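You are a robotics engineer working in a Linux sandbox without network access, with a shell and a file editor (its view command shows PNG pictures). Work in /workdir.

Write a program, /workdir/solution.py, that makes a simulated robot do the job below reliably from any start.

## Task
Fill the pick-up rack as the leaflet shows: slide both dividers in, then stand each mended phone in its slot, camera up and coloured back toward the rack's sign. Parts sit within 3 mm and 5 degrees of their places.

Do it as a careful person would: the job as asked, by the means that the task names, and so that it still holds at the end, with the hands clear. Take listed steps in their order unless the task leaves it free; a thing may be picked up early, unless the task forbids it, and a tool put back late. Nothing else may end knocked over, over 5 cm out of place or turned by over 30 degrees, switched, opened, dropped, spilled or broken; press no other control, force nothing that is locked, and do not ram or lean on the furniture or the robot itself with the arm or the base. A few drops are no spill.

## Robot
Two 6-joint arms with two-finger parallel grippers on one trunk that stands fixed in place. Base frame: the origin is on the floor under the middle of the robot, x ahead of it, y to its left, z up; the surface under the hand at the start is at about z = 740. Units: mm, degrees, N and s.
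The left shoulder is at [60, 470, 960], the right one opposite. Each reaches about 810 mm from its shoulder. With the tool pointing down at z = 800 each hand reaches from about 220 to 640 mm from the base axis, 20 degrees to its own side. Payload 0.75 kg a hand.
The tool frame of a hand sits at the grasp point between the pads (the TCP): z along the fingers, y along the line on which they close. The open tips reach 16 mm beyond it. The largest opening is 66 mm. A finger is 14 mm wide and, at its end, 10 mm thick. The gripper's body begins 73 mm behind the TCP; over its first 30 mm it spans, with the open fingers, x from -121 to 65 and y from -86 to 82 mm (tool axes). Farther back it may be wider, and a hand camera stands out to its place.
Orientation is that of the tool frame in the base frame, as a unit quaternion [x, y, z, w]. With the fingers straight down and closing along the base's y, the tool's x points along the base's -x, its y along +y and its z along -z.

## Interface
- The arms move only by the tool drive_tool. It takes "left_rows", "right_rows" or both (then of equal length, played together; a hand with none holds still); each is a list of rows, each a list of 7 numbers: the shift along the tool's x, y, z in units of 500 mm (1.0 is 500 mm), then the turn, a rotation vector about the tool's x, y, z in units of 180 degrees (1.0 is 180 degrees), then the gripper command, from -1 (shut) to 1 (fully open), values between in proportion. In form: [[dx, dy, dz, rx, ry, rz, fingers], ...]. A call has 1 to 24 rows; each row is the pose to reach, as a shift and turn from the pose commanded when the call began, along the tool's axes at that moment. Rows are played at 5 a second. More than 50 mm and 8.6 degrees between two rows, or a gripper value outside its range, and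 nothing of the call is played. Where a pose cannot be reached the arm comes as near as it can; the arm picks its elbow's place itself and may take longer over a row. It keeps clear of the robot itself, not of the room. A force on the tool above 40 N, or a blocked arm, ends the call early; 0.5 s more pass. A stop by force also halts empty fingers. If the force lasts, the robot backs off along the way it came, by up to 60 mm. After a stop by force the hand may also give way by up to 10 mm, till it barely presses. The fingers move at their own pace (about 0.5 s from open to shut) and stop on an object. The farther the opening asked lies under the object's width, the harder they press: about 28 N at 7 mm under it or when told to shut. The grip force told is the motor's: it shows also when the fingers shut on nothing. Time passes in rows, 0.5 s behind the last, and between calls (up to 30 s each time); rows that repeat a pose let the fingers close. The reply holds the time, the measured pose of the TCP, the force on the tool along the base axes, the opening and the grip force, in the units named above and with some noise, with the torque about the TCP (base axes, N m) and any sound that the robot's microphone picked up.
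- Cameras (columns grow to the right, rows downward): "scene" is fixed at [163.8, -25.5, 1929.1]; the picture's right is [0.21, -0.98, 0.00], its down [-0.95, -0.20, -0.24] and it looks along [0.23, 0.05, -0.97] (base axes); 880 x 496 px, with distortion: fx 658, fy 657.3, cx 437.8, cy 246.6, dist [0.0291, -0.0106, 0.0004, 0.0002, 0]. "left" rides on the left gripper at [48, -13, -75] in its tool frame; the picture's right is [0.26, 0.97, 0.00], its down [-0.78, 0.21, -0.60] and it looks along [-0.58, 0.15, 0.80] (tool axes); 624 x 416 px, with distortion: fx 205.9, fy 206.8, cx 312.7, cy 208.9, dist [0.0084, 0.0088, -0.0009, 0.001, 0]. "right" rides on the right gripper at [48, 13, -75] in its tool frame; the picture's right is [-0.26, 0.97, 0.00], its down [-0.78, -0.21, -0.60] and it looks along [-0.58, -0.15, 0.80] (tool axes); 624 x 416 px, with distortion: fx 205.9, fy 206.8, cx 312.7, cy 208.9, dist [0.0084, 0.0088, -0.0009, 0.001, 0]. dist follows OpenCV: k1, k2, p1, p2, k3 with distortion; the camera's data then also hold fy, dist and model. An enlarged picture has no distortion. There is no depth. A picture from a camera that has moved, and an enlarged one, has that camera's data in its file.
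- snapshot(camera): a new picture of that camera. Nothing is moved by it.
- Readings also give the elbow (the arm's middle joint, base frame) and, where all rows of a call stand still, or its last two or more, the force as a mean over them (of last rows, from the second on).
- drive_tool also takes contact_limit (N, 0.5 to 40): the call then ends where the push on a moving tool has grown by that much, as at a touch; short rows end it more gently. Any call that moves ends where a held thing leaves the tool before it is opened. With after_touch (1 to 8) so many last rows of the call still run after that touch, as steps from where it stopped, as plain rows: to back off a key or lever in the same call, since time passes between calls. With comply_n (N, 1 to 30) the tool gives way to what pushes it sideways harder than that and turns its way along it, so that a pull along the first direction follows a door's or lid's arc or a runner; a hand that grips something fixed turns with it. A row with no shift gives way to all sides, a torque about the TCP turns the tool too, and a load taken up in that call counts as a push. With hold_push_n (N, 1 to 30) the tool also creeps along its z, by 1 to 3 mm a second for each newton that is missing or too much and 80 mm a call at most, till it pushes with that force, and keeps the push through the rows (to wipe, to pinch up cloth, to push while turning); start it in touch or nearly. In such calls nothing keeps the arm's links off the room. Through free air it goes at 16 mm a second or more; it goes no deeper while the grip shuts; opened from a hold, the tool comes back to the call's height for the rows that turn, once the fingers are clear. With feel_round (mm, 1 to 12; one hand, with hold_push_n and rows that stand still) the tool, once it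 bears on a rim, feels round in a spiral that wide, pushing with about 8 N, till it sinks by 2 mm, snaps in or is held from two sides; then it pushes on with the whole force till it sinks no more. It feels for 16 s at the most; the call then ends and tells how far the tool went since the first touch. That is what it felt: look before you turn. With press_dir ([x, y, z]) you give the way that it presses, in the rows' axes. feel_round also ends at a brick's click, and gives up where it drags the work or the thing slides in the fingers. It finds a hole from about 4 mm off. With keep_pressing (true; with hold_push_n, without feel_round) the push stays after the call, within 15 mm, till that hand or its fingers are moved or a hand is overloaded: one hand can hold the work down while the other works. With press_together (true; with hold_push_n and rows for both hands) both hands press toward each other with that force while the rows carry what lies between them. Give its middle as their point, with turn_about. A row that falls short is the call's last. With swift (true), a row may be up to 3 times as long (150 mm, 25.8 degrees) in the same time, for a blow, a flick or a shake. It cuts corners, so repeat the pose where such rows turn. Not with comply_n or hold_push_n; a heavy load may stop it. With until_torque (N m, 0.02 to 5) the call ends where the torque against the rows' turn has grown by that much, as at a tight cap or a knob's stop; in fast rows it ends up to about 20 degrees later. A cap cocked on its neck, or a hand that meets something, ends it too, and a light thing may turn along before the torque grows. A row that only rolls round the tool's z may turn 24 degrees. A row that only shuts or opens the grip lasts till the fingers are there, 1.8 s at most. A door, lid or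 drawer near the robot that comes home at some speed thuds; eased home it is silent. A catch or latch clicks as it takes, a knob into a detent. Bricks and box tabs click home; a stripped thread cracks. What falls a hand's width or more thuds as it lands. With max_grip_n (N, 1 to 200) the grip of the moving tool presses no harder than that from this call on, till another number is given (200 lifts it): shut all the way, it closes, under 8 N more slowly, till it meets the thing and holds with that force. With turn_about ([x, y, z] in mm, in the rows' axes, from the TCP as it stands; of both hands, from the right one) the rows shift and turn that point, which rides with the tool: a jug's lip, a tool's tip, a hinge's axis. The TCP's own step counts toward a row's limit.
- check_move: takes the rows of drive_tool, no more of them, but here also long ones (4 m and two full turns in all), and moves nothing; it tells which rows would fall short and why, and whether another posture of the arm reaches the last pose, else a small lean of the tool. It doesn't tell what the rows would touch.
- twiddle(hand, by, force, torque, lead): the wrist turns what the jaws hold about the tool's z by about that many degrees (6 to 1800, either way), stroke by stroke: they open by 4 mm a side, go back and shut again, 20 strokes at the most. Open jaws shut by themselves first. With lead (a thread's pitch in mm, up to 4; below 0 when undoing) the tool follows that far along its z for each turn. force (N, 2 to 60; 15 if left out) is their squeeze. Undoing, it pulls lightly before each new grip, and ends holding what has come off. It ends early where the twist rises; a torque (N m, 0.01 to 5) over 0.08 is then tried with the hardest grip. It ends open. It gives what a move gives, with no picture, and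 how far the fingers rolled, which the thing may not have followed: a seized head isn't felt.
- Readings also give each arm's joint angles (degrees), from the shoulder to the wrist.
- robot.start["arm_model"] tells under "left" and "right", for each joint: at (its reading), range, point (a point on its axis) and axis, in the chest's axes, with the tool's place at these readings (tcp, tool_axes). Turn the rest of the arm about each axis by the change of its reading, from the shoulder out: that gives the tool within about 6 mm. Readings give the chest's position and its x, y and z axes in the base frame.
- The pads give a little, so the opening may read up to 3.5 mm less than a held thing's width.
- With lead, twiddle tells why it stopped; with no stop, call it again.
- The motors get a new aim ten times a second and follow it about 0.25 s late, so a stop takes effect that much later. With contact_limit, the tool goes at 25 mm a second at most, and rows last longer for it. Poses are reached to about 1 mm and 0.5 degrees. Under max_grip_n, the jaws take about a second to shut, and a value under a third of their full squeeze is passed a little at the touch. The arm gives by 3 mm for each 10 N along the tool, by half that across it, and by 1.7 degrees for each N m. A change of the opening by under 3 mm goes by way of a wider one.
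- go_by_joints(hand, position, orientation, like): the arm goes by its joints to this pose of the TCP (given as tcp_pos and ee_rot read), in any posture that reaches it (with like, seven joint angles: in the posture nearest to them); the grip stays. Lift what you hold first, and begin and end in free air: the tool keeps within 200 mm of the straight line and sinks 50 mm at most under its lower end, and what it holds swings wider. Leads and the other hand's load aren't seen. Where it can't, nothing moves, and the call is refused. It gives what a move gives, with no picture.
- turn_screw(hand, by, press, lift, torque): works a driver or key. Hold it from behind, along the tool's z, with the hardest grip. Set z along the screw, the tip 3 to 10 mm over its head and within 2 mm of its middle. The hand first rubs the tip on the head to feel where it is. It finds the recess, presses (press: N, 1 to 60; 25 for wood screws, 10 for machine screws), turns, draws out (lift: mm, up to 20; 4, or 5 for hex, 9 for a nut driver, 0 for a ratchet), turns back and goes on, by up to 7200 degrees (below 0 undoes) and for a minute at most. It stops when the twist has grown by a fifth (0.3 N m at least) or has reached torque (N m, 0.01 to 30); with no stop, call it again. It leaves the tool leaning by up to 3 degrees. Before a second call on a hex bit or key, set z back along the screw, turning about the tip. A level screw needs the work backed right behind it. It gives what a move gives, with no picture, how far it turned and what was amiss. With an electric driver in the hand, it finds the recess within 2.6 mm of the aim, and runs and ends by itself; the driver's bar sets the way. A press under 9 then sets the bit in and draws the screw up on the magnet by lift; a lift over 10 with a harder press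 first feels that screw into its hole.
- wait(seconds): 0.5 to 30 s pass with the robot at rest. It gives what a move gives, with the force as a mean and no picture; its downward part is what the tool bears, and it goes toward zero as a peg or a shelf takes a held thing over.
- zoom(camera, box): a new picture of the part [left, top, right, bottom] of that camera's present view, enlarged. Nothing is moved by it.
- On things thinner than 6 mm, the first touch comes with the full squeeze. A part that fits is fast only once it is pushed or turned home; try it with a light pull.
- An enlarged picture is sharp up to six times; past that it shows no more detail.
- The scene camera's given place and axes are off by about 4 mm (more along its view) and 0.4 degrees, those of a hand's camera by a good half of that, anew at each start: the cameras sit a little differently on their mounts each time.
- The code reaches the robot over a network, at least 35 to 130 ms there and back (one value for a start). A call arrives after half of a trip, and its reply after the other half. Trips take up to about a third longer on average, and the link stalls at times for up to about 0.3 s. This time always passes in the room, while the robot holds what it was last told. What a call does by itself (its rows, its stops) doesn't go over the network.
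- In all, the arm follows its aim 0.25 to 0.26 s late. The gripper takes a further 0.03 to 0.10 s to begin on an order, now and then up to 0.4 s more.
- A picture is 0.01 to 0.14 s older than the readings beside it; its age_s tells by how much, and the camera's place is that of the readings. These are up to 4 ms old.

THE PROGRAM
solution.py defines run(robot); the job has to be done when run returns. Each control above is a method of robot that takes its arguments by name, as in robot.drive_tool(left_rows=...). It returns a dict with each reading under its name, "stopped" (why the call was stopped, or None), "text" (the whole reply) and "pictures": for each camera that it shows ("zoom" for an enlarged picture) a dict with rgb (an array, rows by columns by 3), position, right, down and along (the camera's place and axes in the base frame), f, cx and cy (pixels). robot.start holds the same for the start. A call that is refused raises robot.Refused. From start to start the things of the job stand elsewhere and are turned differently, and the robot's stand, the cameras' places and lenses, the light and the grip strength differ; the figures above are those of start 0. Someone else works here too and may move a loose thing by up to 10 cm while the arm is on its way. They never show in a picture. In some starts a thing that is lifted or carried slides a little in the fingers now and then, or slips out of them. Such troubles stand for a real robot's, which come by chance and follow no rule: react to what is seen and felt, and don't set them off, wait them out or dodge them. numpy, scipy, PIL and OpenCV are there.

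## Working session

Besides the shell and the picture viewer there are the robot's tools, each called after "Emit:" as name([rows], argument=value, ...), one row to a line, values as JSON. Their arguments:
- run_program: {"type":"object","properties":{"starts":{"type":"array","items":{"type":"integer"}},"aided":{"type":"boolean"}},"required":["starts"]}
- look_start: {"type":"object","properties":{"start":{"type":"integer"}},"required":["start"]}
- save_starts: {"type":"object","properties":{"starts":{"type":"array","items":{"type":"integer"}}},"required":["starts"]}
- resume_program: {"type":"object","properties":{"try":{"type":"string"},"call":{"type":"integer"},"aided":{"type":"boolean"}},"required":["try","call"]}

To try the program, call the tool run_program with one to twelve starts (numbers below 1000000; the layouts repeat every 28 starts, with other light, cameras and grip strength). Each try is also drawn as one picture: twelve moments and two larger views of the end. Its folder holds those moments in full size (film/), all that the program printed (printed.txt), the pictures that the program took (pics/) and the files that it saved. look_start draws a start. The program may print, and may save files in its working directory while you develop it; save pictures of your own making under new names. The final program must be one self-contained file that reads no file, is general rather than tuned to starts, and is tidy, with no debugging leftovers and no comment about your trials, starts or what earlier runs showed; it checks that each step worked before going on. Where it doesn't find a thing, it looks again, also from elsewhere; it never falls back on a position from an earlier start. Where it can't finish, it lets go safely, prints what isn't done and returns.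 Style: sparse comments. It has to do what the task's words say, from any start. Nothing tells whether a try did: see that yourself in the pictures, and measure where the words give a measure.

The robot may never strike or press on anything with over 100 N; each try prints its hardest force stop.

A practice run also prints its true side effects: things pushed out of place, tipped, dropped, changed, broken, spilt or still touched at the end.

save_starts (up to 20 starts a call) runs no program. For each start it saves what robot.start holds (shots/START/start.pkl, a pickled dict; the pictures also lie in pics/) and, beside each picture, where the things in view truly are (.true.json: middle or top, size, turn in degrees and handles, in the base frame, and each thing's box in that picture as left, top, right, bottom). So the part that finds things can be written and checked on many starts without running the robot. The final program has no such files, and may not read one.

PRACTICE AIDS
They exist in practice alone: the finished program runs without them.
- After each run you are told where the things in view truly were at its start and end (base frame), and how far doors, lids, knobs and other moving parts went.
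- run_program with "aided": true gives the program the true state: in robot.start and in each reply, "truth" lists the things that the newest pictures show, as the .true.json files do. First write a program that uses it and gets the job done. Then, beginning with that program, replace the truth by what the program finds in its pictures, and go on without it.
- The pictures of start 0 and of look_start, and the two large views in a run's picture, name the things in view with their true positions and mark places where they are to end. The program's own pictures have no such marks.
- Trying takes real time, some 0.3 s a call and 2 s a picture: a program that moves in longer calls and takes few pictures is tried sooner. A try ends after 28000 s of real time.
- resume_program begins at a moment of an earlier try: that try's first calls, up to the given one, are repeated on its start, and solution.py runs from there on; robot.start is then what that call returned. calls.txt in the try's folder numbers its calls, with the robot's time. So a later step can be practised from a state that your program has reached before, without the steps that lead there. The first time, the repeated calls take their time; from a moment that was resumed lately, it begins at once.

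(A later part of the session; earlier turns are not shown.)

Emit:
run_program(starts=[14,15,16,17,18,19,20,21,22,23,24,25])

```text
start 14: the program ran to its end; ended at 968 s after 647 calls; force stops 0; side effects: none; picture: runs/028_start14/film.png
truly, at the start (base frame, mm): pick-up rack middle [554.0, -267.0, 788.0], turned -114.0 degrees; rack divider middle [328.0, -95.0, 796.0], turned -56.0 degrees; rack divider middle [350.0, -128.0, 796.0], turned -56.0 degrees; white mended phone middle [367.0, 223.0, 755.0], turned -89.0 degrees; blue mended phone middle [613.0, 231.0, 754.0], turned -73.0 degrees; orange mended phone middle [364.0, 43.0, 755.0], turned -90.0 degrees; green mended phone middle [591.0, 51.0, 755.0], turned -82.0 degrees; pink mended phone middle [333.0, 335.0, 754.0], turned 81.0 degrees; black mended phone middle [546.0, 317.0, 755.0], turned 97.0 degrees; red mended phone middle [366.0, 133.0, 755.0], turned 90.0 degrees; yellow mended phone middle [576.0, 139.0, 755.0], turned -82.0 degrees; purple mended phone middle [606.0, -38.0, 755.0], turned -78.0 degrees; short phone mat middle [366.0, 178.0, 745.0], turned -91.0 degrees; divider stand middle [340.0, -113.0, 752.0], turned -56.0 degrees
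truly, at the end (base frame, mm): pick-up rack middle [554.0, -267.0, 788.0], turned -114.0 degrees; rack divider middle [537.0, -305.0, 800.0], turned -113.0 degrees; rack divider middle [571.0, -228.0, 800.0], turned -114.0 degrees; white mended phone middle [626.0, -206.0, 846.0], turned -114.0 degrees; blue mended phone middle [591.0, -282.0, 846.0], turned -114.0 degrees; orange mended phone middle [556.0, -359.0, 846.0], turned -114.0 degrees; green mended phone middle [587.0, -190.0, 828.0], turned -114.0 degrees; pink mended phone middle [552.0, -268.0, 828.0], turned -114.0 degrees; black mended phone middle [521.0, -342.0, 828.0], turned -114.0 degrees; red mended phone middle [550.0, -173.0, 810.0], turned -114.0 degrees; yellow mended phone middle [515.0, -250.0, 810.0], turned -114.0 degrees; purple mended phone middle [482.0, -328.0, 810.0], turned -114.0 degrees; mailer right front ear middle [317.0, 705.0, 741.0], turned to -0.0 degrees (shut 90.0, open 0.0); mailer right outer wall middle [405.0, 694.0, 741.0], turned to -0.0 degrees (shut 90.0, open 0.0); mailer front wall middle [316.0, 825.0, 741.0], turned to 0.0 degrees (shut 90.0, open 0.0); mailer right wall top middle [405.0, 658.0, 741.0], turned to 0.0 degrees (shut 90.0, open 0.0)
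truly, parts that move: mailer right front ear turns from 90 (shut) to 0 (open) degrees: -0 at the start, -0 to -0 on the way, -0 at the end; mailer right outer wall turns from 90 (shut) to 0 (open) degrees: -0 at the start, -0 to -0 on the way, -0 at the end; mailer front wall turns from 90 (shut) to 0 (open) degrees: 0 at the start, 0 to 0 on the way, 0 at the end; mailer right wall top turns from 90 (shut) to 0 (open) degrees: 0 at the start, 0 to 0 on the way, 0 at the end; mailer right inner wall turns from 90 (shut) to 0 (open) degrees: 0 at the start, 0 to 0 on the way, 0 at the end
The rack is filled.
calls 647 real 1594 sim 967.6

start 15: the program ran to its end; ended at 1050 s after 740 calls; force stops 4, the hardest at 40 N; side effects: none; picture: runs/028_start15/film.png
truly, at the start (base frame, mm): pick-up rack middle [580.0, -327.0, 788.0], turned -82.0 degrees; rack divider middle [396.0, -93.0, 796.0], turned -83.0 degrees; rack divider middle [400.0, -132.0, 796.0], turned -83.0 degrees; white mended phone middle [369.0, 163.0, 755.0], turned -86.0 degrees; blue mended phone middle [535.0, 164.0, 755.0], turned 88.0 degrees; orange mended phone middle [353.0, -313.0, 744.0], turned 8.0 degrees; green mended phone middle [538.0, -16.0, 755.0], turned -91.0 degrees; pink mended phone middle [378.0, 283.0, 753.0], turned 71.0 degrees; black mended phone middle [534.0, 254.0, 755.0], turned 88.0 degrees; red mended phone middle [332.0, 8.0, 754.0], turned 59.0 degrees; yellow mended phone middle [537.0, 74.0, 755.0], turned -91.0 degrees; purple mended phone middle [615.0, -104.0, 752.0], turned -98.0 degrees; short phone mat middle [370.0, 118.0, 745.0], turned -88.0 degrees; divider stand middle [398.0, -114.0, 752.0], turned -83.0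 degrees; long phone mat middle [537.0, 74.0, 745.0], turned -89.0 degrees
truly, at the end (base frame, mm): pick-up rack middle [569.0, -328.0, 788.0], turned -94.0 degrees; rack divider middle [566.0, -370.0, 800.0], turned -94.0 degrees; rack divider middle [571.0, -286.0, 800.0], turned -93.0 degrees; white mended phone middle [616.0, -248.0, 846.0], turned -94.0 degrees; blue mended phone middle [610.0, -331.0, 846.0], turned -94.0 degrees; orange mended phone middle [603.0, -412.0, 846.0], turned -93.0 degrees; green mended phone middle [573.0, -245.0, 828.0], turned -94.0 degrees; pink mended phone middle [568.0, -327.0, 828.0], turned -94.0 degrees; black mended phone middle [563.0, -412.0, 828.0], turned -94.0 degrees; red mended phone middle [536.0, -242.0, 810.0], turned -94.0 degrees; yellow mended phone middle [530.0, -324.0, 810.0], turned -94.0 degrees; purple mended phone middle [523.0, -408.0, 810.0], turned -94.0 degrees; mailer right front ear middle [317.0, 655.0, 741.0], turned to -0.0 degrees (shut 90.0, open 0.0); mailer front wall middle [316.0, 775.0, 741.0], turned to 0.0 degrees (shut 90.0, open 0.0); mailer right outer wall middle [405.0, 644.0, 741.0], turned to -0.0 degrees (shut 90.0, open 0.0); mailer middle [405.0, 775.0, 741.0], turned -90.0 degrees
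truly, parts that move: mailer right front ear turns from 90 (shut) to 0 (open) degrees: -0 at the start, -0 to -0 on the way, -0 at the end; mailer front wall turns from 90 (shut) to 0 (open) degrees: 0 at the start, 0 to 0 on the way, 0 at the end; mailer right outer wall turns from 90 (shut) to 0 (open) degrees: -0 at the start, -0 to -0 on the way, -0 at the end; mailer right back ear turns from 90 (shut) to 0 (open) degrees: 0 at the start, 0 to 0 on the way, 0 at the end; mailer right inner wall turns from 90 (shut) to 0 (open) degrees: 0 at the start, 0 to 0 on the way, 0 at the end
The rack is filled.
calls 740 real 1752 sim 1049.8

start 16: the program ran to its end; ended at 1022 s after 691 calls; force stops 0; side effects: none; picture: runs/028_start16/film.png
truly, at the start (base frame, mm): pick-up rack middle [398.0, -357.0, 788.0], turned -60.0 degrees; rack divider middle [336.0, -126.0, 796.0], turned -106.0 degrees; rack divider middle [326.0, -165.0, 796.0], turned -106.0 degrees; white mended phone middle [396.0, 146.0, 755.0], turned -86.0 degrees; blue mended phone middle [586.0, 122.0, 755.0], turned 85.0 degrees; orange mended phone middle [403.0, -34.0, 755.0], turned -87.0 degrees; green mended phone middle [579.0, -57.0, 755.0], turned -94.0 degrees; pink mended phone middle [392.0, 235.0, 755.0], turned -86.0 degrees; black mended phone middle [609.0, 218.0, 755.0], turned 85.0 degrees; red mended phone middle [399.0, 56.0, 755.0], turned 93.0 degrees; yellow mended phone middle [582.0, 32.0, 755.0], turned -94.0 degrees; purple mended phone middle [641.0, -177.0, 751.0], turned -2.0 degrees; short phone mat middle [397.0, 101.0, 745.0], turned -88.0 degrees; divider stand middle [331.0, -147.0, 752.0], turned -106.0 degrees; long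 phone mat middle [582.0, 32.0, 745.0], turned -92.0 degrees; charger middle [328.0, 334.0, 750.0], turned -94.0 degrees
truly, at the end (base frame, mm): pick-up rack middle [397.0, -357.0, 788.0], turned -60.0 degrees; rack divider middle [418.0, -394.0, 800.0], turned -61.0 degrees; rack divider middle [377.0, -321.0, 800.0], turned -60.0 degrees; white mended phone middle [389.0, -264.0, 846.0], turned -61.0 degrees; blue mended phone middle [431.0, -336.0, 846.0], turned -61.0 degrees; orange mended phone middle [474.0, -410.0, 846.0], turned -60.0 degrees; green mended phone middle [354.0, -285.0, 828.0], turned -60.0 degrees; pink mended phone middle [396.0, -358.0, 828.0], turned -60.0 degrees; black mended phone middle [438.0, -431.0, 828.0], turned -60.0 degrees; red mended phone middle [322.0, -304.0, 810.0], turned -60.0 degrees; yellow mended phone middle [361.0, -378.0, 810.0], turned -61.0 degrees; purple mended phone middle [402.0, -449.0, 810.0], turned -60.0 degrees; mailer front wall middle [316.0, 725.0, 741.0], turned to 0.0 degrees (shut 90.0, open 0.0); mailer right front ear middle [317.0, 605.0, 741.0], turned to -0.0 degrees (shut 90.0, open 0.0); mailer middle [405.0, 725.0, 741.0], turned -90.0 degrees; mailer left front ear middle [317.0, 845.0, 741.0], turned to -0.0 degrees (shut 90.0, open 0.0)
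truly, parts that move: mailer front wall turns from 90 (shut) to 0 (open) degrees: 0 at the start, 0 to 0 on the way, 0 at the end; mailer right front ear turns from 90 (shut) to 0 (open) degrees: -0 at the start, -0 to -0 on the way, -0 at the end; mailer left front ear turns from 90 (shut) to 0 (open) degrees: -0 at the start, -0 to -0 on the way, -0 at the end; mailer right inner wall turns from 90 (shut) to 0 (open) degrees: 0 at the start, 0 to 0 on the way, 0 at the end; mailer right wall top turns from 90 (shut) to 0 (open) degrees: 0 at the start, 0 to 0 on the way, 0 at the end
The rack is filled.
calls 691 real 1783 sim 1022.2

start 17: the program ran to its end; ended at 1004 s after 689 calls; force stops 0; side effects: none; picture: runs/028_start17/film.png
truly, at the start (base frame, mm): pick-up rack middle [575.0, -188.0, 788.0], turned 131.0 degrees; rack divider middle [353.0, -35.0, 796.0], turned -118.0 degrees; rack divider middle [334.0, -71.0, 796.0], turned -118.0 degrees; white mended phone middle [385.0, 268.0, 755.0], turned -97.0 degrees; blue mended phone middle [566.0, 280.0, 755.0], turned 89.0 degrees; orange mended phone middle [358.0, 90.0, 755.0], turned -98.0 degrees; green mended phone middle [572.0, 100.0, 755.0], turned -90.0 degrees; pink mended phone middle [387.0, 373.0, 755.0], turned -113.0 degrees; black mended phone middle [626.0, 401.0, 751.0], turned -103.0 degrees; red mended phone middle [371.0, 179.0, 755.0], turned 82.0 degrees; yellow mended phone middle [569.0, 190.0, 755.0], turned -90.0 degrees; purple mended phone middle [574.0, 10.0, 755.0], turned -86.0 degrees; divider stand middle [343.0, -55.0, 752.0], turned -118.0 degrees; short phone mat middle [378.0, 224.0, 745.0], turned -99.0 degrees; long phone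 mat middle [569.0, 190.0, 745.0], turned -88.0 degrees; charger middle [328.0, 485.0, 750.0], turned -94.0 degrees
truly, at the end (base frame, mm): pick-up rack middle [552.0, -211.0, 788.0], turned 149.0 degrees; rack divider middle [517.0, -189.0, 800.0], turned 149.0 degrees; rack divider middle [588.0, -232.0, 800.0], turned 149.0 degrees; white mended phone middle [602.0, -290.0, 846.0], turned 149.0 degrees; blue mended phone middle [532.0, -245.0, 846.0], turned 149.0 degrees; orange mended phone middle [461.0, -201.0, 846.0], turned 149.0 degrees; green mended phone middle [623.0, -254.0, 828.0], turned 148.0 degrees; pink mended phone middle [552.0, -212.0, 828.0], turned 149.0 degrees; black mended phone middle [481.0, -166.0, 828.0], turned 148.0 degrees; red mended phone middle [644.0, -220.0, 810.0], turned 148.0 degrees; yellow mended phone middle [573.0, -176.0, 810.0], turned 149.0 degrees; purple mended phone middle [500.0, -132.0, 810.0], turned 149.0 degrees; mailer right front ear middle [317.0, 755.0, 741.0], turned to -0.0 degrees (shut 90.0, open 0.0); mailer right wall top middle [405.0, 708.0, 741.0], turned to 0.0 degrees (shut 90.0, open 0.0); mailer right inner wall middle [405.0, 673.0, 741.0], turned to 0.0 degrees (shut 90.0, open 0.0); mailer right outer wall middle [405.0, 744.0, 741.0], turned to -0.0 degrees (shut 90.0, open 0.0)
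truly, parts that move: mailer right front ear turns from 90 (shut) to 0 (open) degrees: -0 at the start, -0 to -0 on the way, -0 at the end; mailer right wall top turns from 90 (shut) to 0 (open) degrees: 0 at the start, 0 to 0 on the way, 0 at the end; mailer right inner wall turns from 90 (shut) to 0 (open) degrees: 0 at the start, 0 to 0 on the way, 0 at the end; mailer right outer wall turns from 90 (shut) to 0 (open) degrees: -0 at the start, -0 to -0 on the way, -0 at the end
The rack is filled.
calls 689 real 1685 sim 1003.9

start 18: the program ran to its end; ended at 887 s after 644 calls; force stops 0; side effects: none; picture: runs/028_start18/film.png
truly, at the start (base frame, mm): pick-up rack middle [542.0, -222.0, 788.0], turned 150.0 degrees; rack divider middle [342.0, 33.0, 796.0], turned -87.0 degrees; rack divider middle [344.0, -6.0, 796.0], turned -87.0 degrees; white mended phone middle [400.0, 303.0, 755.0], turned -101.0 degrees; blue mended phone middle [585.0, 293.0, 755.0], turned 92.0 degrees; orange mended phone middle [359.0, 127.0, 755.0], turned -102.0 degrees; green mended phone middle [600.0, 114.0, 755.0], turned -87.0 degrees; pink mended phone middle [421.0, 390.0, 755.0], turned -101.0 degrees; black mended phone middle [578.0, 383.0, 755.0], turned 92.0 degrees; red mended phone middle [398.0, 200.0, 755.0], turned 79.0 degrees; yellow mended phone middle [593.0, 204.0, 755.0], turned -87.0 degrees; purple mended phone middle [607.0, 24.0, 755.0], turned -83.0 degrees; divider stand middle [343.0, 12.0, 752.0], turned -87.0 degrees; short phone mat middle [390.0, 259.0, 745.0], turned -103.0 degrees; long phone mat middle [593.0, 204.0, 745.0], turned -85.0 degrees; charger middle [328.0, 484.0, 750.0], turned -94.0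 degrees
truly, at the end (base frame, mm): pick-up rack middle [514.0, -246.0, 788.0], turned 167.0 degrees; rack divider middle [555.0, -255.0, 800.0], turned 167.0 degrees; rack divider middle [474.0, -236.0, 800.0], turned 167.0 degrees; white mended phone middle [587.0, -302.0, 846.0], turned 167.0 degrees; blue mended phone middle [505.0, -286.0, 846.0], turned 168.0 degrees; orange mended phone middle [425.0, -266.0, 846.0], turned 167.0 degrees; green mended phone middle [596.0, -264.0, 828.0], turned 167.0 degrees; pink mended phone middle [515.0, -247.0, 828.0], turned 167.0 degrees; black mended phone middle [432.0, -226.0, 828.0], turned 168.0 degrees; red mended phone middle [604.0, -225.0, 810.0], turned 167.0 degrees; yellow mended phone middle [523.0, -208.0, 810.0], turned 167.0 degrees; purple mended phone middle [442.0, -187.0, 810.0], turned 167.0 degrees; mailer right front ear middle [317.0, 755.0, 741.0], turned to -0.0 degrees (shut 90.0, open 0.0); mailer right wall top middle [405.0, 708.0, 741.0], turned to 0.0 degrees (shut 90.0, open 0.0); mailer right inner wall middle [405.0, 673.0, 741.0], turned to 0.0 degrees (shut 90.0, open 0.0); mailer right outer wall middle [405.0, 744.0, 741.0], turned to -0.0 degrees (shut 90.0, open 0.0)
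truly, parts that move: mailer right front ear turns from 90 (shut) to 0 (open) degrees: -0 at the start, -0 to -0 on the way, -0 at the end; mailer right wall top turns from 90 (shut) to 0 (open) degrees: 0 at the start, 0 to 0 on the way, 0 at the end; mailer right inner wall turns from 90 (shut) to 0 (open) degrees: 0 at the start, 0 to 0 on the way, 0 at the end; mailer right outer wall turns from 90 (shut) to 0 (open) degrees: -0 at the start, -0 to -0 on the way, -0 at the end
The rack is filled.
calls 644 real 1555 sim 887.0

start 19: the program ran to its end; ended at 1304 s after 822 calls; force stops 0; side effects: none; picture: runs/028_start19/film.png
truly, at the start (base frame, mm): pick-up rack middle [445.0, -370.0, 788.0], turned 163.0 degrees; rack divider middle [435.0, -139.0, 796.0], turned -123.0 degrees; rack divider middle [414.0, -172.0, 796.0], turned -123.0 degrees; white mended phone middle [424.0, 156.0, 755.0], turned -92.0 degrees; blue mended phone middle [610.0, 107.0, 755.0], turned 86.0 degrees; orange mended phone middle [413.0, -23.0, 755.0], turned -93.0 degrees; green mended phone middle [607.0, -73.0, 755.0], turned -93.0 degrees; pink mended phone middle [430.0, 246.0, 755.0], turned -92.0 degrees; black mended phone middle [590.0, 254.0, 746.0], turned 87.0 degrees; red mended phone middle [419.0, 66.0, 755.0], turned 87.0 degrees; yellow mended phone middle [609.0, 17.0, 755.0], turned -93.0 degrees; purple mended phone middle [573.0, -158.0, 755.0], turned -92.0 degrees; divider stand middle [424.0, -157.0, 752.0], turned -123.0 degrees; short phone mat middle [421.0, 111.0, 745.0], turned -94.0 degrees; charger middle [328.0, 334.0, 750.0], turned -94.0 degrees; long phone mat middle [609.0, 17.0, 745.0], turned -91.0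 degrees
truly, at the end (base frame, mm): pick-up rack middle [446.0, -370.0, 788.0], turned 162.0 degrees; rack divider middle [487.0, -382.0, 800.0], turned 162.0 degrees; rack divider middle [407.0, -357.0, 800.0], turned 162.0 degrees; white mended phone middle [513.0, -434.0, 846.0], turned 162.0 degrees; blue mended phone middle [435.0, -409.0, 846.0], turned 162.0 degrees; orange mended phone middle [355.0, -384.0, 846.0], turned 162.0 degrees; green mended phone middle [526.0, -394.0, 828.0], turned 162.0 degrees; pink mended phone middle [446.0, -370.0, 828.0], turned 163.0 degrees; black mended phone middle [367.0, -344.0, 828.0], turned 162.0 degrees; red mended phone middle [537.0, -356.0, 810.0], turned 162.0 degrees; yellow mended phone middle [460.0, -332.0, 810.0], turned 162.0 degrees; purple mended phone middle [377.0, -307.0, 810.0], turned 163.0 degrees; mailer front wall middle [316.0, 725.0, 741.0], turned to 0.0 degrees (shut 90.0, open 0.0); mailer right front ear middle [317.0, 605.0, 741.0], turned to -0.0 degrees (shut 90.0, open 0.0); mailer middle [405.0, 725.0, 741.0], turned -90.0 degrees; mailer left front ear middle [317.0, 845.0, 741.0], turned to -0.0 degrees (shut 90.0, open 0.0)
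truly, parts that move: mailer front wall turns from 90 (shut) to 0 (open) degrees: 0 at the start, 0 to 0 on the way, 0 at the end; mailer right front ear turns from 90 (shut) to 0 (open) degrees: -0 at the start, -0 to -0 on the way, -0 at the end; mailer left front ear turns from 90 (shut) to 0 (open) degrees: -0 at the start, -0 to -0 on the way, -0 at the end; mailer right inner wall turns from 90 (shut) to 0 (open) degrees: 0 at the start, 0 to 0 on the way, 0 at the end; mailer right wall top turns from 90 (shut) to 0 (open) degrees: 0 at the start, 0 to 0 on the way, 0 at the end; mailer right back ear turns from 90 (shut) to 0 (open) degrees: 0 at the start, 0 to 0 on the way, 0 at the end; mailer right lid wing turns from 90 (shut) to 0 (open) degrees: 0 at the start, 0 to 0 on the way, 0 at the end; mailer right outer wall turns from 90 (shut) to 0 (open) degrees: -0 at the start, -0 to -0 on the way, -0 at the end
Trying again: the fingers do not get round the black phone.
The rack is filled.
calls 822 real 1977 sim 1303.6

start 20: the program ran to its end; ended at 1044 s after 831 calls; force stops 0; side effects: none; picture: runs/028_start20/film.png
truly, at the start (base frame, mm): pick-up rack middle [450.0, -246.0, 788.0], turned -170.0 degrees; rack divider middle [372.0, -91.0, 796.0], turned -93.0 degrees; rack divider middle [370.0, -131.0, 796.0], turned -93.0 degrees; white mended phone middle [421.0, 252.0, 755.0], turned -87.0 degrees; blue mended phone middle [582.0, 265.0, 755.0], turned 87.0 degrees; orange mended phone middle [423.0, 72.0, 755.0], turned -88.0 degrees; green mended phone middle [545.0, 63.0, 755.0], turned 10.0 degrees; pink mended phone middle [365.0, 357.0, 754.0], turned -77.0 degrees; black mended phone middle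 [618.0, 398.0, 751.0], turned 109.0 degrees; red mended phone middle [422.0, 162.0, 755.0], turned 92.0 degrees; yellow mended phone middle [582.0, 175.0, 755.0], turned -92.0 degrees; purple mended phone middle [667.0, -160.0, 744.0], turned -135.0 degrees; divider stand middle [371.0, -113.0, 752.0], turned -93.0 degrees; short phone mat middle [422.0, 207.0, 745.0], turned -89.0 degrees; long phone mat middle [582.0, 175.0, 745.0], turned -90.0 degrees
truly, at the end (base frame, mm): pick-up rack middle [450.0, -246.0, 788.0], turned -170.0 degrees; rack divider middle [492.0, -239.0, 800.0], turned -170.0 degrees; rack divider middle [409.0, -253.0, 800.0], turned -170.0 degrees; white mended phone middle [538.0, -273.0, 846.0], turned -169.0 degrees; blue mended phone middle [457.0, -287.0, 846.0], turned -170.0 degrees; orange mended phone middle [376.0, -300.0, 846.0], turned -170.0 degrees; green mended phone middle [533.0, -232.0, 828.0], turned -170.0 degrees; pink mended phone middle [449.0, -247.0, 828.0], turned -170.0 degrees; black mended phone middle [368.0, -262.0, 828.0], turned -170.0 degrees; red mended phone middle [526.0, -193.0, 810.0], turned -170.0 degrees; yellow mended phone middle [442.0, -209.0, 810.0], turned -170.0 degrees; purple mended phone middle [667.0, -160.0, 744.0], turned -135.0 degrees; mailer right front ear middle [367.0, 755.0, 741.0], turned to -0.0 degrees (shut 90.0, open 0.0); mailer right wall top middle [455.0, 708.0, 741.0], turned to 0.0 degrees (shut 90.0, open 0.0); mailer right inner wall middle [455.0, 673.0, 741.0], turned to 0.0 degrees (shut 90.0, open 0.0); mailer right outer wall middle [455.0, 744.0, 741.0], turned to -0.0 degrees (shut 90.0, open 0.0)
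truly, parts that move: mailer right front ear turns from 90 (shut) to 0 (open) degrees: -0 at the start, -0 to -0 on the way, -0 at the end; mailer right wall top turns from 90 (shut) to 0 (open) degrees: 0 at the start, 0 to 0 on the way, 0 at the end; mailer right inner wall turns from 90 (shut) to 0 (open) degrees: 0 at the start, 0 to 0 on the way, 0 at the end; mailer right outer wall turns from 90 (shut) to 0 (open) degrees: -0 at the start, -0 to -0 on the way, -0 at the end
Leaving it for now: the purple phone is out of reach.
Trying again: the purple phone is out of reach.
Trying again: the purple phone is out of reach.
Trying again: the purple phone is out of reach.
Trying again: the purple phone is out of reach.
Trying again: the purple phone is out of reach.
Leaving it for now: the purple phone is out of reach.
Trying again: the purple phone is out of reach.
Trying again: the purple phone is out of reach.
Trying again: the purple phone is out of reach.
Trying again: the purple phone is out of reach.
Trying again: the purple phone is out of reach.
Leaving it for now: the purple phone is out of reach.
Not in place: purple phone.
calls 831 real 2016 sim 931.9

start 21: the program ran to its end; ended at 1325 s after 903 calls; force stops 0; side effects: none; picture: runs/028_start21/film.png
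truly, at the start (base frame, mm): pick-up rack middle [524.0, -339.0, 788.0], turned 7.0 degrees; rack divider middle [319.0, -117.0, 796.0], turned -77.0 degrees; rack divider middle [328.0, -156.0, 796.0], turned -77.0 degrees; white mended phone middle [347.0, 116.0, 752.0], turned 88.0 degrees; blue mended phone middle [595.0, 185.0, 755.0], turned 76.0 degrees; orange mended phone middle [373.0, -23.0, 755.0], turned -89.0 degrees; green mended phone middle [562.0, 8.0, 755.0], turned -103.0 degrees; pink mended phone middle [323.0, 275.0, 754.0], turned 49.0 degrees; black mended phone middle [633.0, 304.0, 751.0], turned -99.0 degrees; red mended phone middle [476.0, -200.0, 744.0], turned 104.0 degrees; yellow mended phone middle [578.0, 97.0, 755.0], turned -103.0 degrees; purple mended phone middle [545.0, -80.0, 755.0], turned -99.0 degrees; divider stand middle [324.0, -138.0, 752.0], turned -77.0 degrees; short phone mat middle [373.0, 112.0, 745.0], turned -90.0 degrees; long phone mat middle [578.0, 97.0, 745.0], turned -101.0 degrees
truly, at the end (base frame, mm): pick-up rack middle [523.0, -339.0, 788.0], turned 7.0 degrees; rack divider middle [482.0, -343.0, 800.0], turned 7.0 degrees; rack divider middle [565.0, -334.0, 800.0], turned 7.0 degrees; white mended phone middle [435.0, -308.0, 846.0], turned 8.0 degrees; blue mended phone middle [517.0, -298.0, 846.0], turned 7.0 degrees; orange mended phone middle [600.0, -290.0, 846.0], turned 7.0 degrees; green mended phone middle [441.0, -348.0, 828.0], turned 8.0 degrees; pink mended phone middle [523.0, -337.0, 828.0], turned 7.0 degrees; black mended phone middle [607.0, -327.0, 828.0], turned 7.0 degrees; red mended phone middle [443.0, -388.0, 810.0], turned 7.0 degrees; yellow mended phone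 middle [527.0, -379.0, 810.0], turned 7.0 degrees; purple mended phone middle [611.0, -369.0, 810.0], turned 7.0 degrees; mailer right front ear middle [317.0, 655.0, 741.0], turned to -0.0 degrees (shut 90.0, open 0.0); mailer front wall middle [316.0, 775.0, 741.0], turned to 0.0 degrees (shut 90.0, open 0.0); mailer right outer wall middle [405.0, 644.0, 741.0], turned to -0.0 degrees (shut 90.0, open 0.0); mailer middle [405.0, 775.0, 741.0], turned -90.0 degrees
truly, parts that move: mailer right front ear turns from 90 (shut) to 0 (open) degrees: -0 at the start, -0 to -0 on the way, -0 at the end; mailer front wall turns from 90 (shut) to 0 (open) degrees: 0 at the start, 0 to 0 on the way, 0 at the end; mailer right outer wall turns from 90 (shut) to 0 (open) degrees: -0 at the start, -0 to -0 on the way, -0 at the end; mailer right inner wall turns from 90 (shut) to 0 (open) degrees: 0 at the start, 0 to 0 on the way, 0 at the end
Trying again: the fingers do not get round the white phone.
Trying again: the fingers do not get round the green phone.
Trying again: the fingers do not get round the green phone.
Trying again: the fingers do not get round the green phone.
The rack is filled.
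calls 903 real 2044 sim 1325.1

start 22: the program ran to its end; ended at 1213 s after 815 calls; force stops 0; side effects: none; picture: runs/028_start22/film.png
truly, at the start (base frame, mm): pick-up rack middle [385.0, -225.0, 788.0], turned 102.0 degrees; rack divider middle [319.0, 7.0, 796.0], turned -94.0 degrees; rack divider middle [316.0, -33.0, 796.0], turned -94.0 degrees; white mended phone middle [370.0, 265.0, 755.0], turned -88.0 degrees; blue mended phone middle [575.0, 258.0, 755.0], turned 76.0 degrees; orange mended phone middle [374.0, 71.0, 755.0], turned -88.0 degrees; green mended phone middle [556.0, -246.0, 744.0], turned -172.0 degrees; pink mended phone middle [339.0, 385.0, 753.0], turned 42.0 degrees; black mended phone middle [592.0, 346.0, 755.0], turned 76.0 degrees; red mended phone middle [370.0, 175.0, 755.0], turned 91.0 degrees; yellow mended phone middle [577.0, 127.0, 755.0], turned -82.0 degrees; purple mended phone middle [523.0, -7.0, 755.0], turned -99.0 degrees; short phone mat middle [370.0, 220.0, 745.0], turned -90.0 degrees; long phone mat middle [557.0, 170.0, 745.0], turned -101.0 degrees; divider stand middle [317.0, -15.0, 752.0], turned -94.0 degrees; boxed cable middle [425.0, 485.0, 748.0], turned -87.0 degrees
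truly, at the end (base frame, mm): pick-up rack middle [385.0, -225.0, 788.0], turned 102.0 degrees; rack divider middle [394.0, -266.0, 800.0], turned 102.0 degrees; rack divider middle [377.0, -185.0, 800.0], turned 102.0 degrees; white mended phone middle [364.0, -314.0, 846.0], turned 102.0 degrees; blue mended phone middle [347.0, -234.0, 846.0], turned 102.0 degrees; orange mended phone middle [330.0, -152.0, 846.0], turned 102.0 degrees; green mended phone middle [402.0, -306.0, 828.0], turned 102.0 degrees; pink mended phone middle [383.0, -224.0, 828.0], turned 102.0 degrees; black mended phone middle [368.0, -143.0, 828.0], turned 102.0 degrees; red mended phone middle [440.0, -300.0, 810.0], turned 102.0 degrees; yellow mended phone middle [425.0, -218.0, 810.0], turned 101.0 degrees; purple mended phone middle [406.0, -136.0, 810.0], turned 102.0 degrees; mailer right front ear middle [317.0, 755.0, 741.0], turned to -0.0 degrees (shut 90.0, open 0.0); mailer right wall top middle [405.0, 708.0, 741.0], turned to 0.0 degrees (shut 90.0, open 0.0); mailer right inner wall middle [405.0, 673.0, 741.0], turned to 0.0 degrees (shut 90.0, open 0.0); mailer right outer wall middle [405.0, 744.0, 741.0], turned to -0.0 degrees (shut 90.0, open 0.0)
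truly, parts that move: mailer right front ear turns from 90 (shut) to 0 (open) degrees: -0 at the start, -0 to -0 on the way, -0 at the end; mailer right wall top turns from 90 (shut) to 0 (open) degrees: 0 at the start, 0 to 0 on the way, 0 at the end; mailer right inner wall turns from 90 (shut) to 0 (open) degrees: 0 at the start, 0 to 0 on the way, 0 at the end; mailer right outer wall turns from 90 (shut) to 0 (open) degrees: -0 at the start, -0 to -0 on the way, -0 at the end
Trying again: the white phone has left the left hand.
Trying again: the pink phone has left the left hand.
Trying again: the fingers do not get round the yellow phone.
Trying again: the red phone has left the left hand.
Trying again: the fingers do not get round the red phone.
Trying again: the fingers do not get round the red phone.
The rack is filled.
calls 815 real 1944 sim 1212.7

start 23: the program ran to its end; ended at 431 s after 362 calls; force stops 0; side effects: none; picture: runs/028_start23/film.png
truly, at the start (base frame, mm): pick-up rack middle [632.0, -257.0, 788.0], turned 108.0 degrees; rack divider middle [381.0, -20.0, 796.0], turned -86.0 degrees; rack divider middle [384.0, -60.0, 796.0], turned -86.0 degrees; white mended phone middle [363.0, 224.0, 755.0], turned -87.0 degrees; blue mended phone middle [604.0, 230.0, 755.0], turned 80.0 degrees; orange mended phone middle [410.0, -185.0, 744.0], turned -157.0 degrees; green mended phone middle [582.0, 52.0, 755.0], turned -99.0 degrees; pink mended phone middle [365.0, 349.0, 752.0], turned -78.0 degrees; black mended phone middle [616.0, 320.0, 755.0], turned 80.0 degrees; red mended phone middle [406.0, 137.0, 755.0], turned 89.0 degrees; yellow mended phone middle [593.0, 141.0, 755.0], turned -99.0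 degrees; purple mended phone middle [571.0, -37.0, 755.0], turned -95.0 degrees; short phone mat middle [408.0, 182.0, 745.0], turned -92.0 degrees; divider stand middle [383.0, -41.0, 752.0], turned -86.0 degrees; long phone mat middle [593.0, 141.0, 745.0], turned -97.0 degrees; charger middle [378.0, 434.0, 750.0], turned -94.0 degrees
truly, at the end (base frame, mm): pick-up rack middle [596.0, -258.0, 788.0], turned 90.0 degrees; rack divider middle [381.0, -25.0, 796.0], turned -86.0 degrees; rack divider middle [597.0, -300.0, 800.0], turned 90.0 degrees; white mended phone middle [363.0, 224.0, 755.0], turned -87.0 degrees; blue mended phone middle [604.0, 230.0, 755.0], turned 80.0 degrees; orange mended phone middle [410.0, -185.0, 744.0], turned -157.0 degrees; green mended phone middle [582.0, 52.0, 755.0], turned -99.0 degrees; pink mended phone middle [365.0, 349.0, 752.0], turned -78.0 degrees; black mended phone middle [616.0, 320.0, 755.0], turned 80.0 degrees; red mended phone middle [406.0, 137.0, 755.0], turned 89.0 degrees; yellow mended phone middle [593.0, 141.0, 755.0], turned -99.0 degrees; purple mended phone middle [571.0, -37.0, 755.0], turned -95.0 degrees; mailer right front ear middle [367.0, 705.0, 741.0], turned to -0.0 degrees (shut 90.0, open 0.0); mailer front wall middle [366.0, 825.0, 741.0], turned to 0.0 degrees (shut 90.0, open 0.0); mailer right outer wall middle [455.0, 694.0, 741.0], turned to -0.0 degrees (shut 90.0, open 0.0); mailer right wall top middle [455.0, 658.0, 741.0], turned to 0.0 degrees (shut 90.0, open 0.0)
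truly, parts that move: mailer right front ear turns from 90 (shut) to 0 (open) degrees: -0 at the start, -0 to -0 on the way, -0 at the end; mailer front wall turns from 90 (shut) to 0 (open) degrees: 0 at the start, 0 to 0 on the way, 0 at the end; mailer right outer wall turns from 90 (shut) to 0 (open) degrees: -0 at the start, -0 to -0 on the way, -0 at the end; mailer right wall top turns from 90 (shut) to 0 (open) degrees: 0 at the start, 0 to 0 on the way, 0 at the end
Trying again: no way to take the right divider to its place.
Trying again: no way to take the right divider to its place.
Trying again: no way to take the right divider to its place.
Trying again: no way to take the right divider to its place.
Trying again: no way to take the right divider to its place.
Leaving it for now: no way to take the right divider to its place.
Trying again: no way to take the right divider to its place.
Trying again: no way to take the right divider to its place.
Trying again: no way to take the right divider to its place.
Trying again: no way to take the right divider to its place.
Trying again: no way to take the right divider to its place.
Leaving it for now: no way to take the right divider to its place.
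Giving up: the dividers are not in.
Not in place: right divider, white phone, blue phone, orange phone, green phone, pink phone, black phone, red phone, yellow phone, purple phone.
calls 362 real 1002 sim 430.6

start 24: the program ran to its end; ended at 3057 s after 2593 calls; force stops 0; side effects: none; picture: runs/028_start24/film.png
truly, at the start (base frame, mm): pick-up rack middle [480.0, -302.0, 788.0], turned -92.0 degrees; rack divider middle [324.0, -91.0, 796.0], turned -101.0 degrees; rack divider middle [316.0, -130.0, 796.0], turned -101.0 degrees; white mended phone middle [341.0, 165.0, 755.0], turned -90.0 degrees; blue mended phone middle [540.0, 165.0, 755.0], turned 86.0 degrees; orange mended phone middle [336.0, -15.0, 755.0], turned -91.0 degrees; green mended phone middle [627.0, -126.0, 750.0], turned 25.0 degrees; pink mended phone middle [343.0, 255.0, 755.0], turned -90.0 degrees; black mended phone middle [542.0, 255.0, 755.0], turned 86.0 degrees; red mended phone middle [339.0, 75.0, 755.0], turned 89.0 degrees; yellow mended phone middle [594.0, 86.0, 754.0], turned 92.0 degrees; purple mended phone middle [351.0, -311.0, 744.0], turned 165.0 degrees; short phone mat middle [340.0, 120.0, 745.0], turned -92.0 degrees; divider stand middle [320.0, -112.0, 752.0], turned -101.0 degrees; long phone mat middle [539.0, 75.0, 745.0], turned -91.0 degrees; charger middle [328.0, 384.0, 750.0], turned -94.0 degrees
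truly, at the end (base frame, mm): pick-up rack middle [481.0, -302.0, 788.0], turned -92.0 degrees; rack divider middle [483.0, -259.0, 800.0], turned -92.0 degrees; rack divider middle [479.0, -343.0, 800.0], turned -92.0 degrees; white mended phone middle [523.0, -221.0, 846.0], turned -92.0 degrees; blue mended phone middle [520.0, -303.0, 846.0], turned -92.0 degrees; orange mended phone middle [516.0, -386.0, 846.0], turned -92.0 degrees; green mended phone middle [640.0, -165.0, 746.0], turned 20.0 degrees; pink mended phone middle [343.0, 255.0, 755.0], turned -90.0 degrees; black mended phone middle [477.0, -384.0, 828.0], turned -92.0 degrees; red mended phone middle [445.0, -216.0, 810.0], turned -93.0 degrees; yellow mended phone middle [441.0, -300.0, 810.0], turned -92.0 degrees; purple mended phone middle [436.0, -383.0, 810.0], turned -93.0 degrees; mailer right front ear middle [317.0, 655.0, 741.0], turned to -0.0 degrees (shut 90.0, open 0.0); mailer front wall middle [316.0, 775.0, 741.0], turned to 0.0 degrees (shut 90.0, open 0.0); mailer right outer wall middle [405.0, 644.0, 741.0], turned to -0.0 degrees (shut 90.0, open 0.0); mailer middle [405.0, 775.0, 741.0], turned -90.0 degrees
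truly, parts that move: mailer right front ear turns from 90 (shut) to 0 (open) degrees: -0 at the start, -0 to -0 on the way, -0 at the end; mailer front wall turns from 90 (shut) to 0 (open) degrees: 0 at the start, 0 to 0 on the way, 0 at the end; mailer right outer wall turns from 90 (shut) to 0 (open) degrees: -0 at the start, -0 to -0 on the way, -0 at the end; mailer right inner wall turns from 90 (shut) to 0 (open) degrees: 0 at the start, 0 to 0 on the way, 0 at the end; mailer right wall top turns from 90 (shut) to 0 (open) degrees: 0 at the start, 0 to 0 on the way, 0 at the end; mailer right back ear turns from 90 (shut) to 0 (open) degrees: 0 at the start, 0 to 0 on the way, 0 at the end
Leaving it for now: the pink phone is not to be seen.
Trying again: the green phone is out of reach.
Trying again: the green phone is out of reach.
Trying again: the green phone is out of reach.
Trying again: the green phone is out of reach.
Trying again: the green phone is out of reach.
Leaving it for now: the green phone is out of reach.
Trying again: the pink phone is not to be seen.
Trying again: the pink phone is not to be seen.
Trying again: the pink phone is not to be seen.
Trying again: the pink phone is not to be seen.
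Trying again: the pink phone is not where it was.
Leaving it for now: the pink phone is not to be seen.
Not in place: green phone, pink phone.
calls 2593 real 5034 sim 3056.5

start 25: the program ran to its end; ended at 1026 s after 664 calls; force stops 0; side effects: none; picture: runs/028_start25/film.png
truly, at the start (base frame, mm): pick-up rack middle [550.0, -342.0, 788.0], turned -45.0 degrees; rack divider middle [358.0, -134.0, 796.0], turned -92.0 degrees; rack divider middle [356.0, -174.0, 796.0], turned -92.0 degrees; white mended phone middle [377.0, 118.0, 755.0], turned -93.0 degrees; blue mended phone middle [542.0, 116.0, 755.0], turned 90.0 degrees; orange mended phone middle [362.0, -61.0, 755.0], turned -94.0 degrees; green mended phone middle [550.0, -64.0, 755.0], turned -89.0 degrees; pink mended phone middle [344.0, 246.0, 751.0], turned -82.0 degrees; black mended phone middle [554.0, 229.0, 754.0], turned -41.0 degrees; red mended phone middle [370.0, 29.0, 755.0], turned 86.0 degrees; yellow mended phone middle [546.0, 26.0, 755.0], turned -89.0 degrees; purple mended phone middle [322.0, -353.0, 744.0], turned -17.0 degrees; short phone mat middle [374.0, 73.0, 745.0], turned -95.0 degrees; divider stand middle [357.0, -155.0, 752.0], turned -92.0 degrees; long phone mat middle [546.0, 26.0, 745.0], turned -87.0 degrees; charger middle [328.0, 335.0, 750.0], turned -94.0 degrees
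truly, at the end (base frame, mm): pick-up rack middle [552.0, -341.0, 788.0], turned -45.0 degrees; rack divider middle [522.0, -311.0, 800.0], turned -45.0 degrees; rack divider middle [581.0, -371.0, 800.0], turned -46.0 degrees; white mended phone middle [523.0, -252.0, 846.0], turned -45.0 degrees; blue mended phone middle [582.0, -312.0, 846.0], turned -45.0 degrees; orange mended phone middle [640.0, -372.0, 846.0], turned -45.0 degrees; green mended phone middle [494.0, -280.0, 828.0], turned -45.0 degrees; pink mended phone middle [552.0, -341.0, 828.0], turned -46.0 degrees; black mended phone middle [611.0, -400.0, 828.0], turned -46.0 degrees; red mended phone middle [464.0, -309.0, 810.0], turned -45.0 degrees; yellow mended phone middle [523.0, -369.0, 810.0], turned -45.0 degrees; purple mended phone middle [582.0, -429.0, 810.0], turned -45.0 degrees; mailer front wall middle [316.0, 725.0, 741.0], turned to 0.0 degrees (shut 90.0, open 0.0); mailer right front ear middle [317.0, 605.0, 741.0], turned to -0.0 degrees (shut 90.0, open 0.0); mailer middle [405.0, 725.0, 741.0], turned -90.0 degrees; mailer right outer wall middle [405.0, 594.0, 741.0], turned to -0.0 degrees (shut 90.0, open 0.0)
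truly, parts that move: mailer front wall turns from 90 (shut) to 0 (open) degrees: 0 at the start, 0 to 0 on the way, 0 at the end; mailer right front ear turns from 90 (shut) to 0 (open) degrees: -0 at the start, -0 to -0 on the way, -0 at the end; mailer right outer wall turns from 90 (shut) to 0 (open) degrees: -0 at the start, -0 to -0 on the way, -0 at the end; mailer right inner wall turns from 90 (shut) to 0 (open) degrees: 0 at the start, 0 to 0 on the way, 0 at the end; mailer left front ear turns from 90 (shut) to 0 (open) degrees: -0 at the start, -0 to -0 on the way, -0 at the end
The rack is filled.
calls 664 real 1749 sim 1026.1
```

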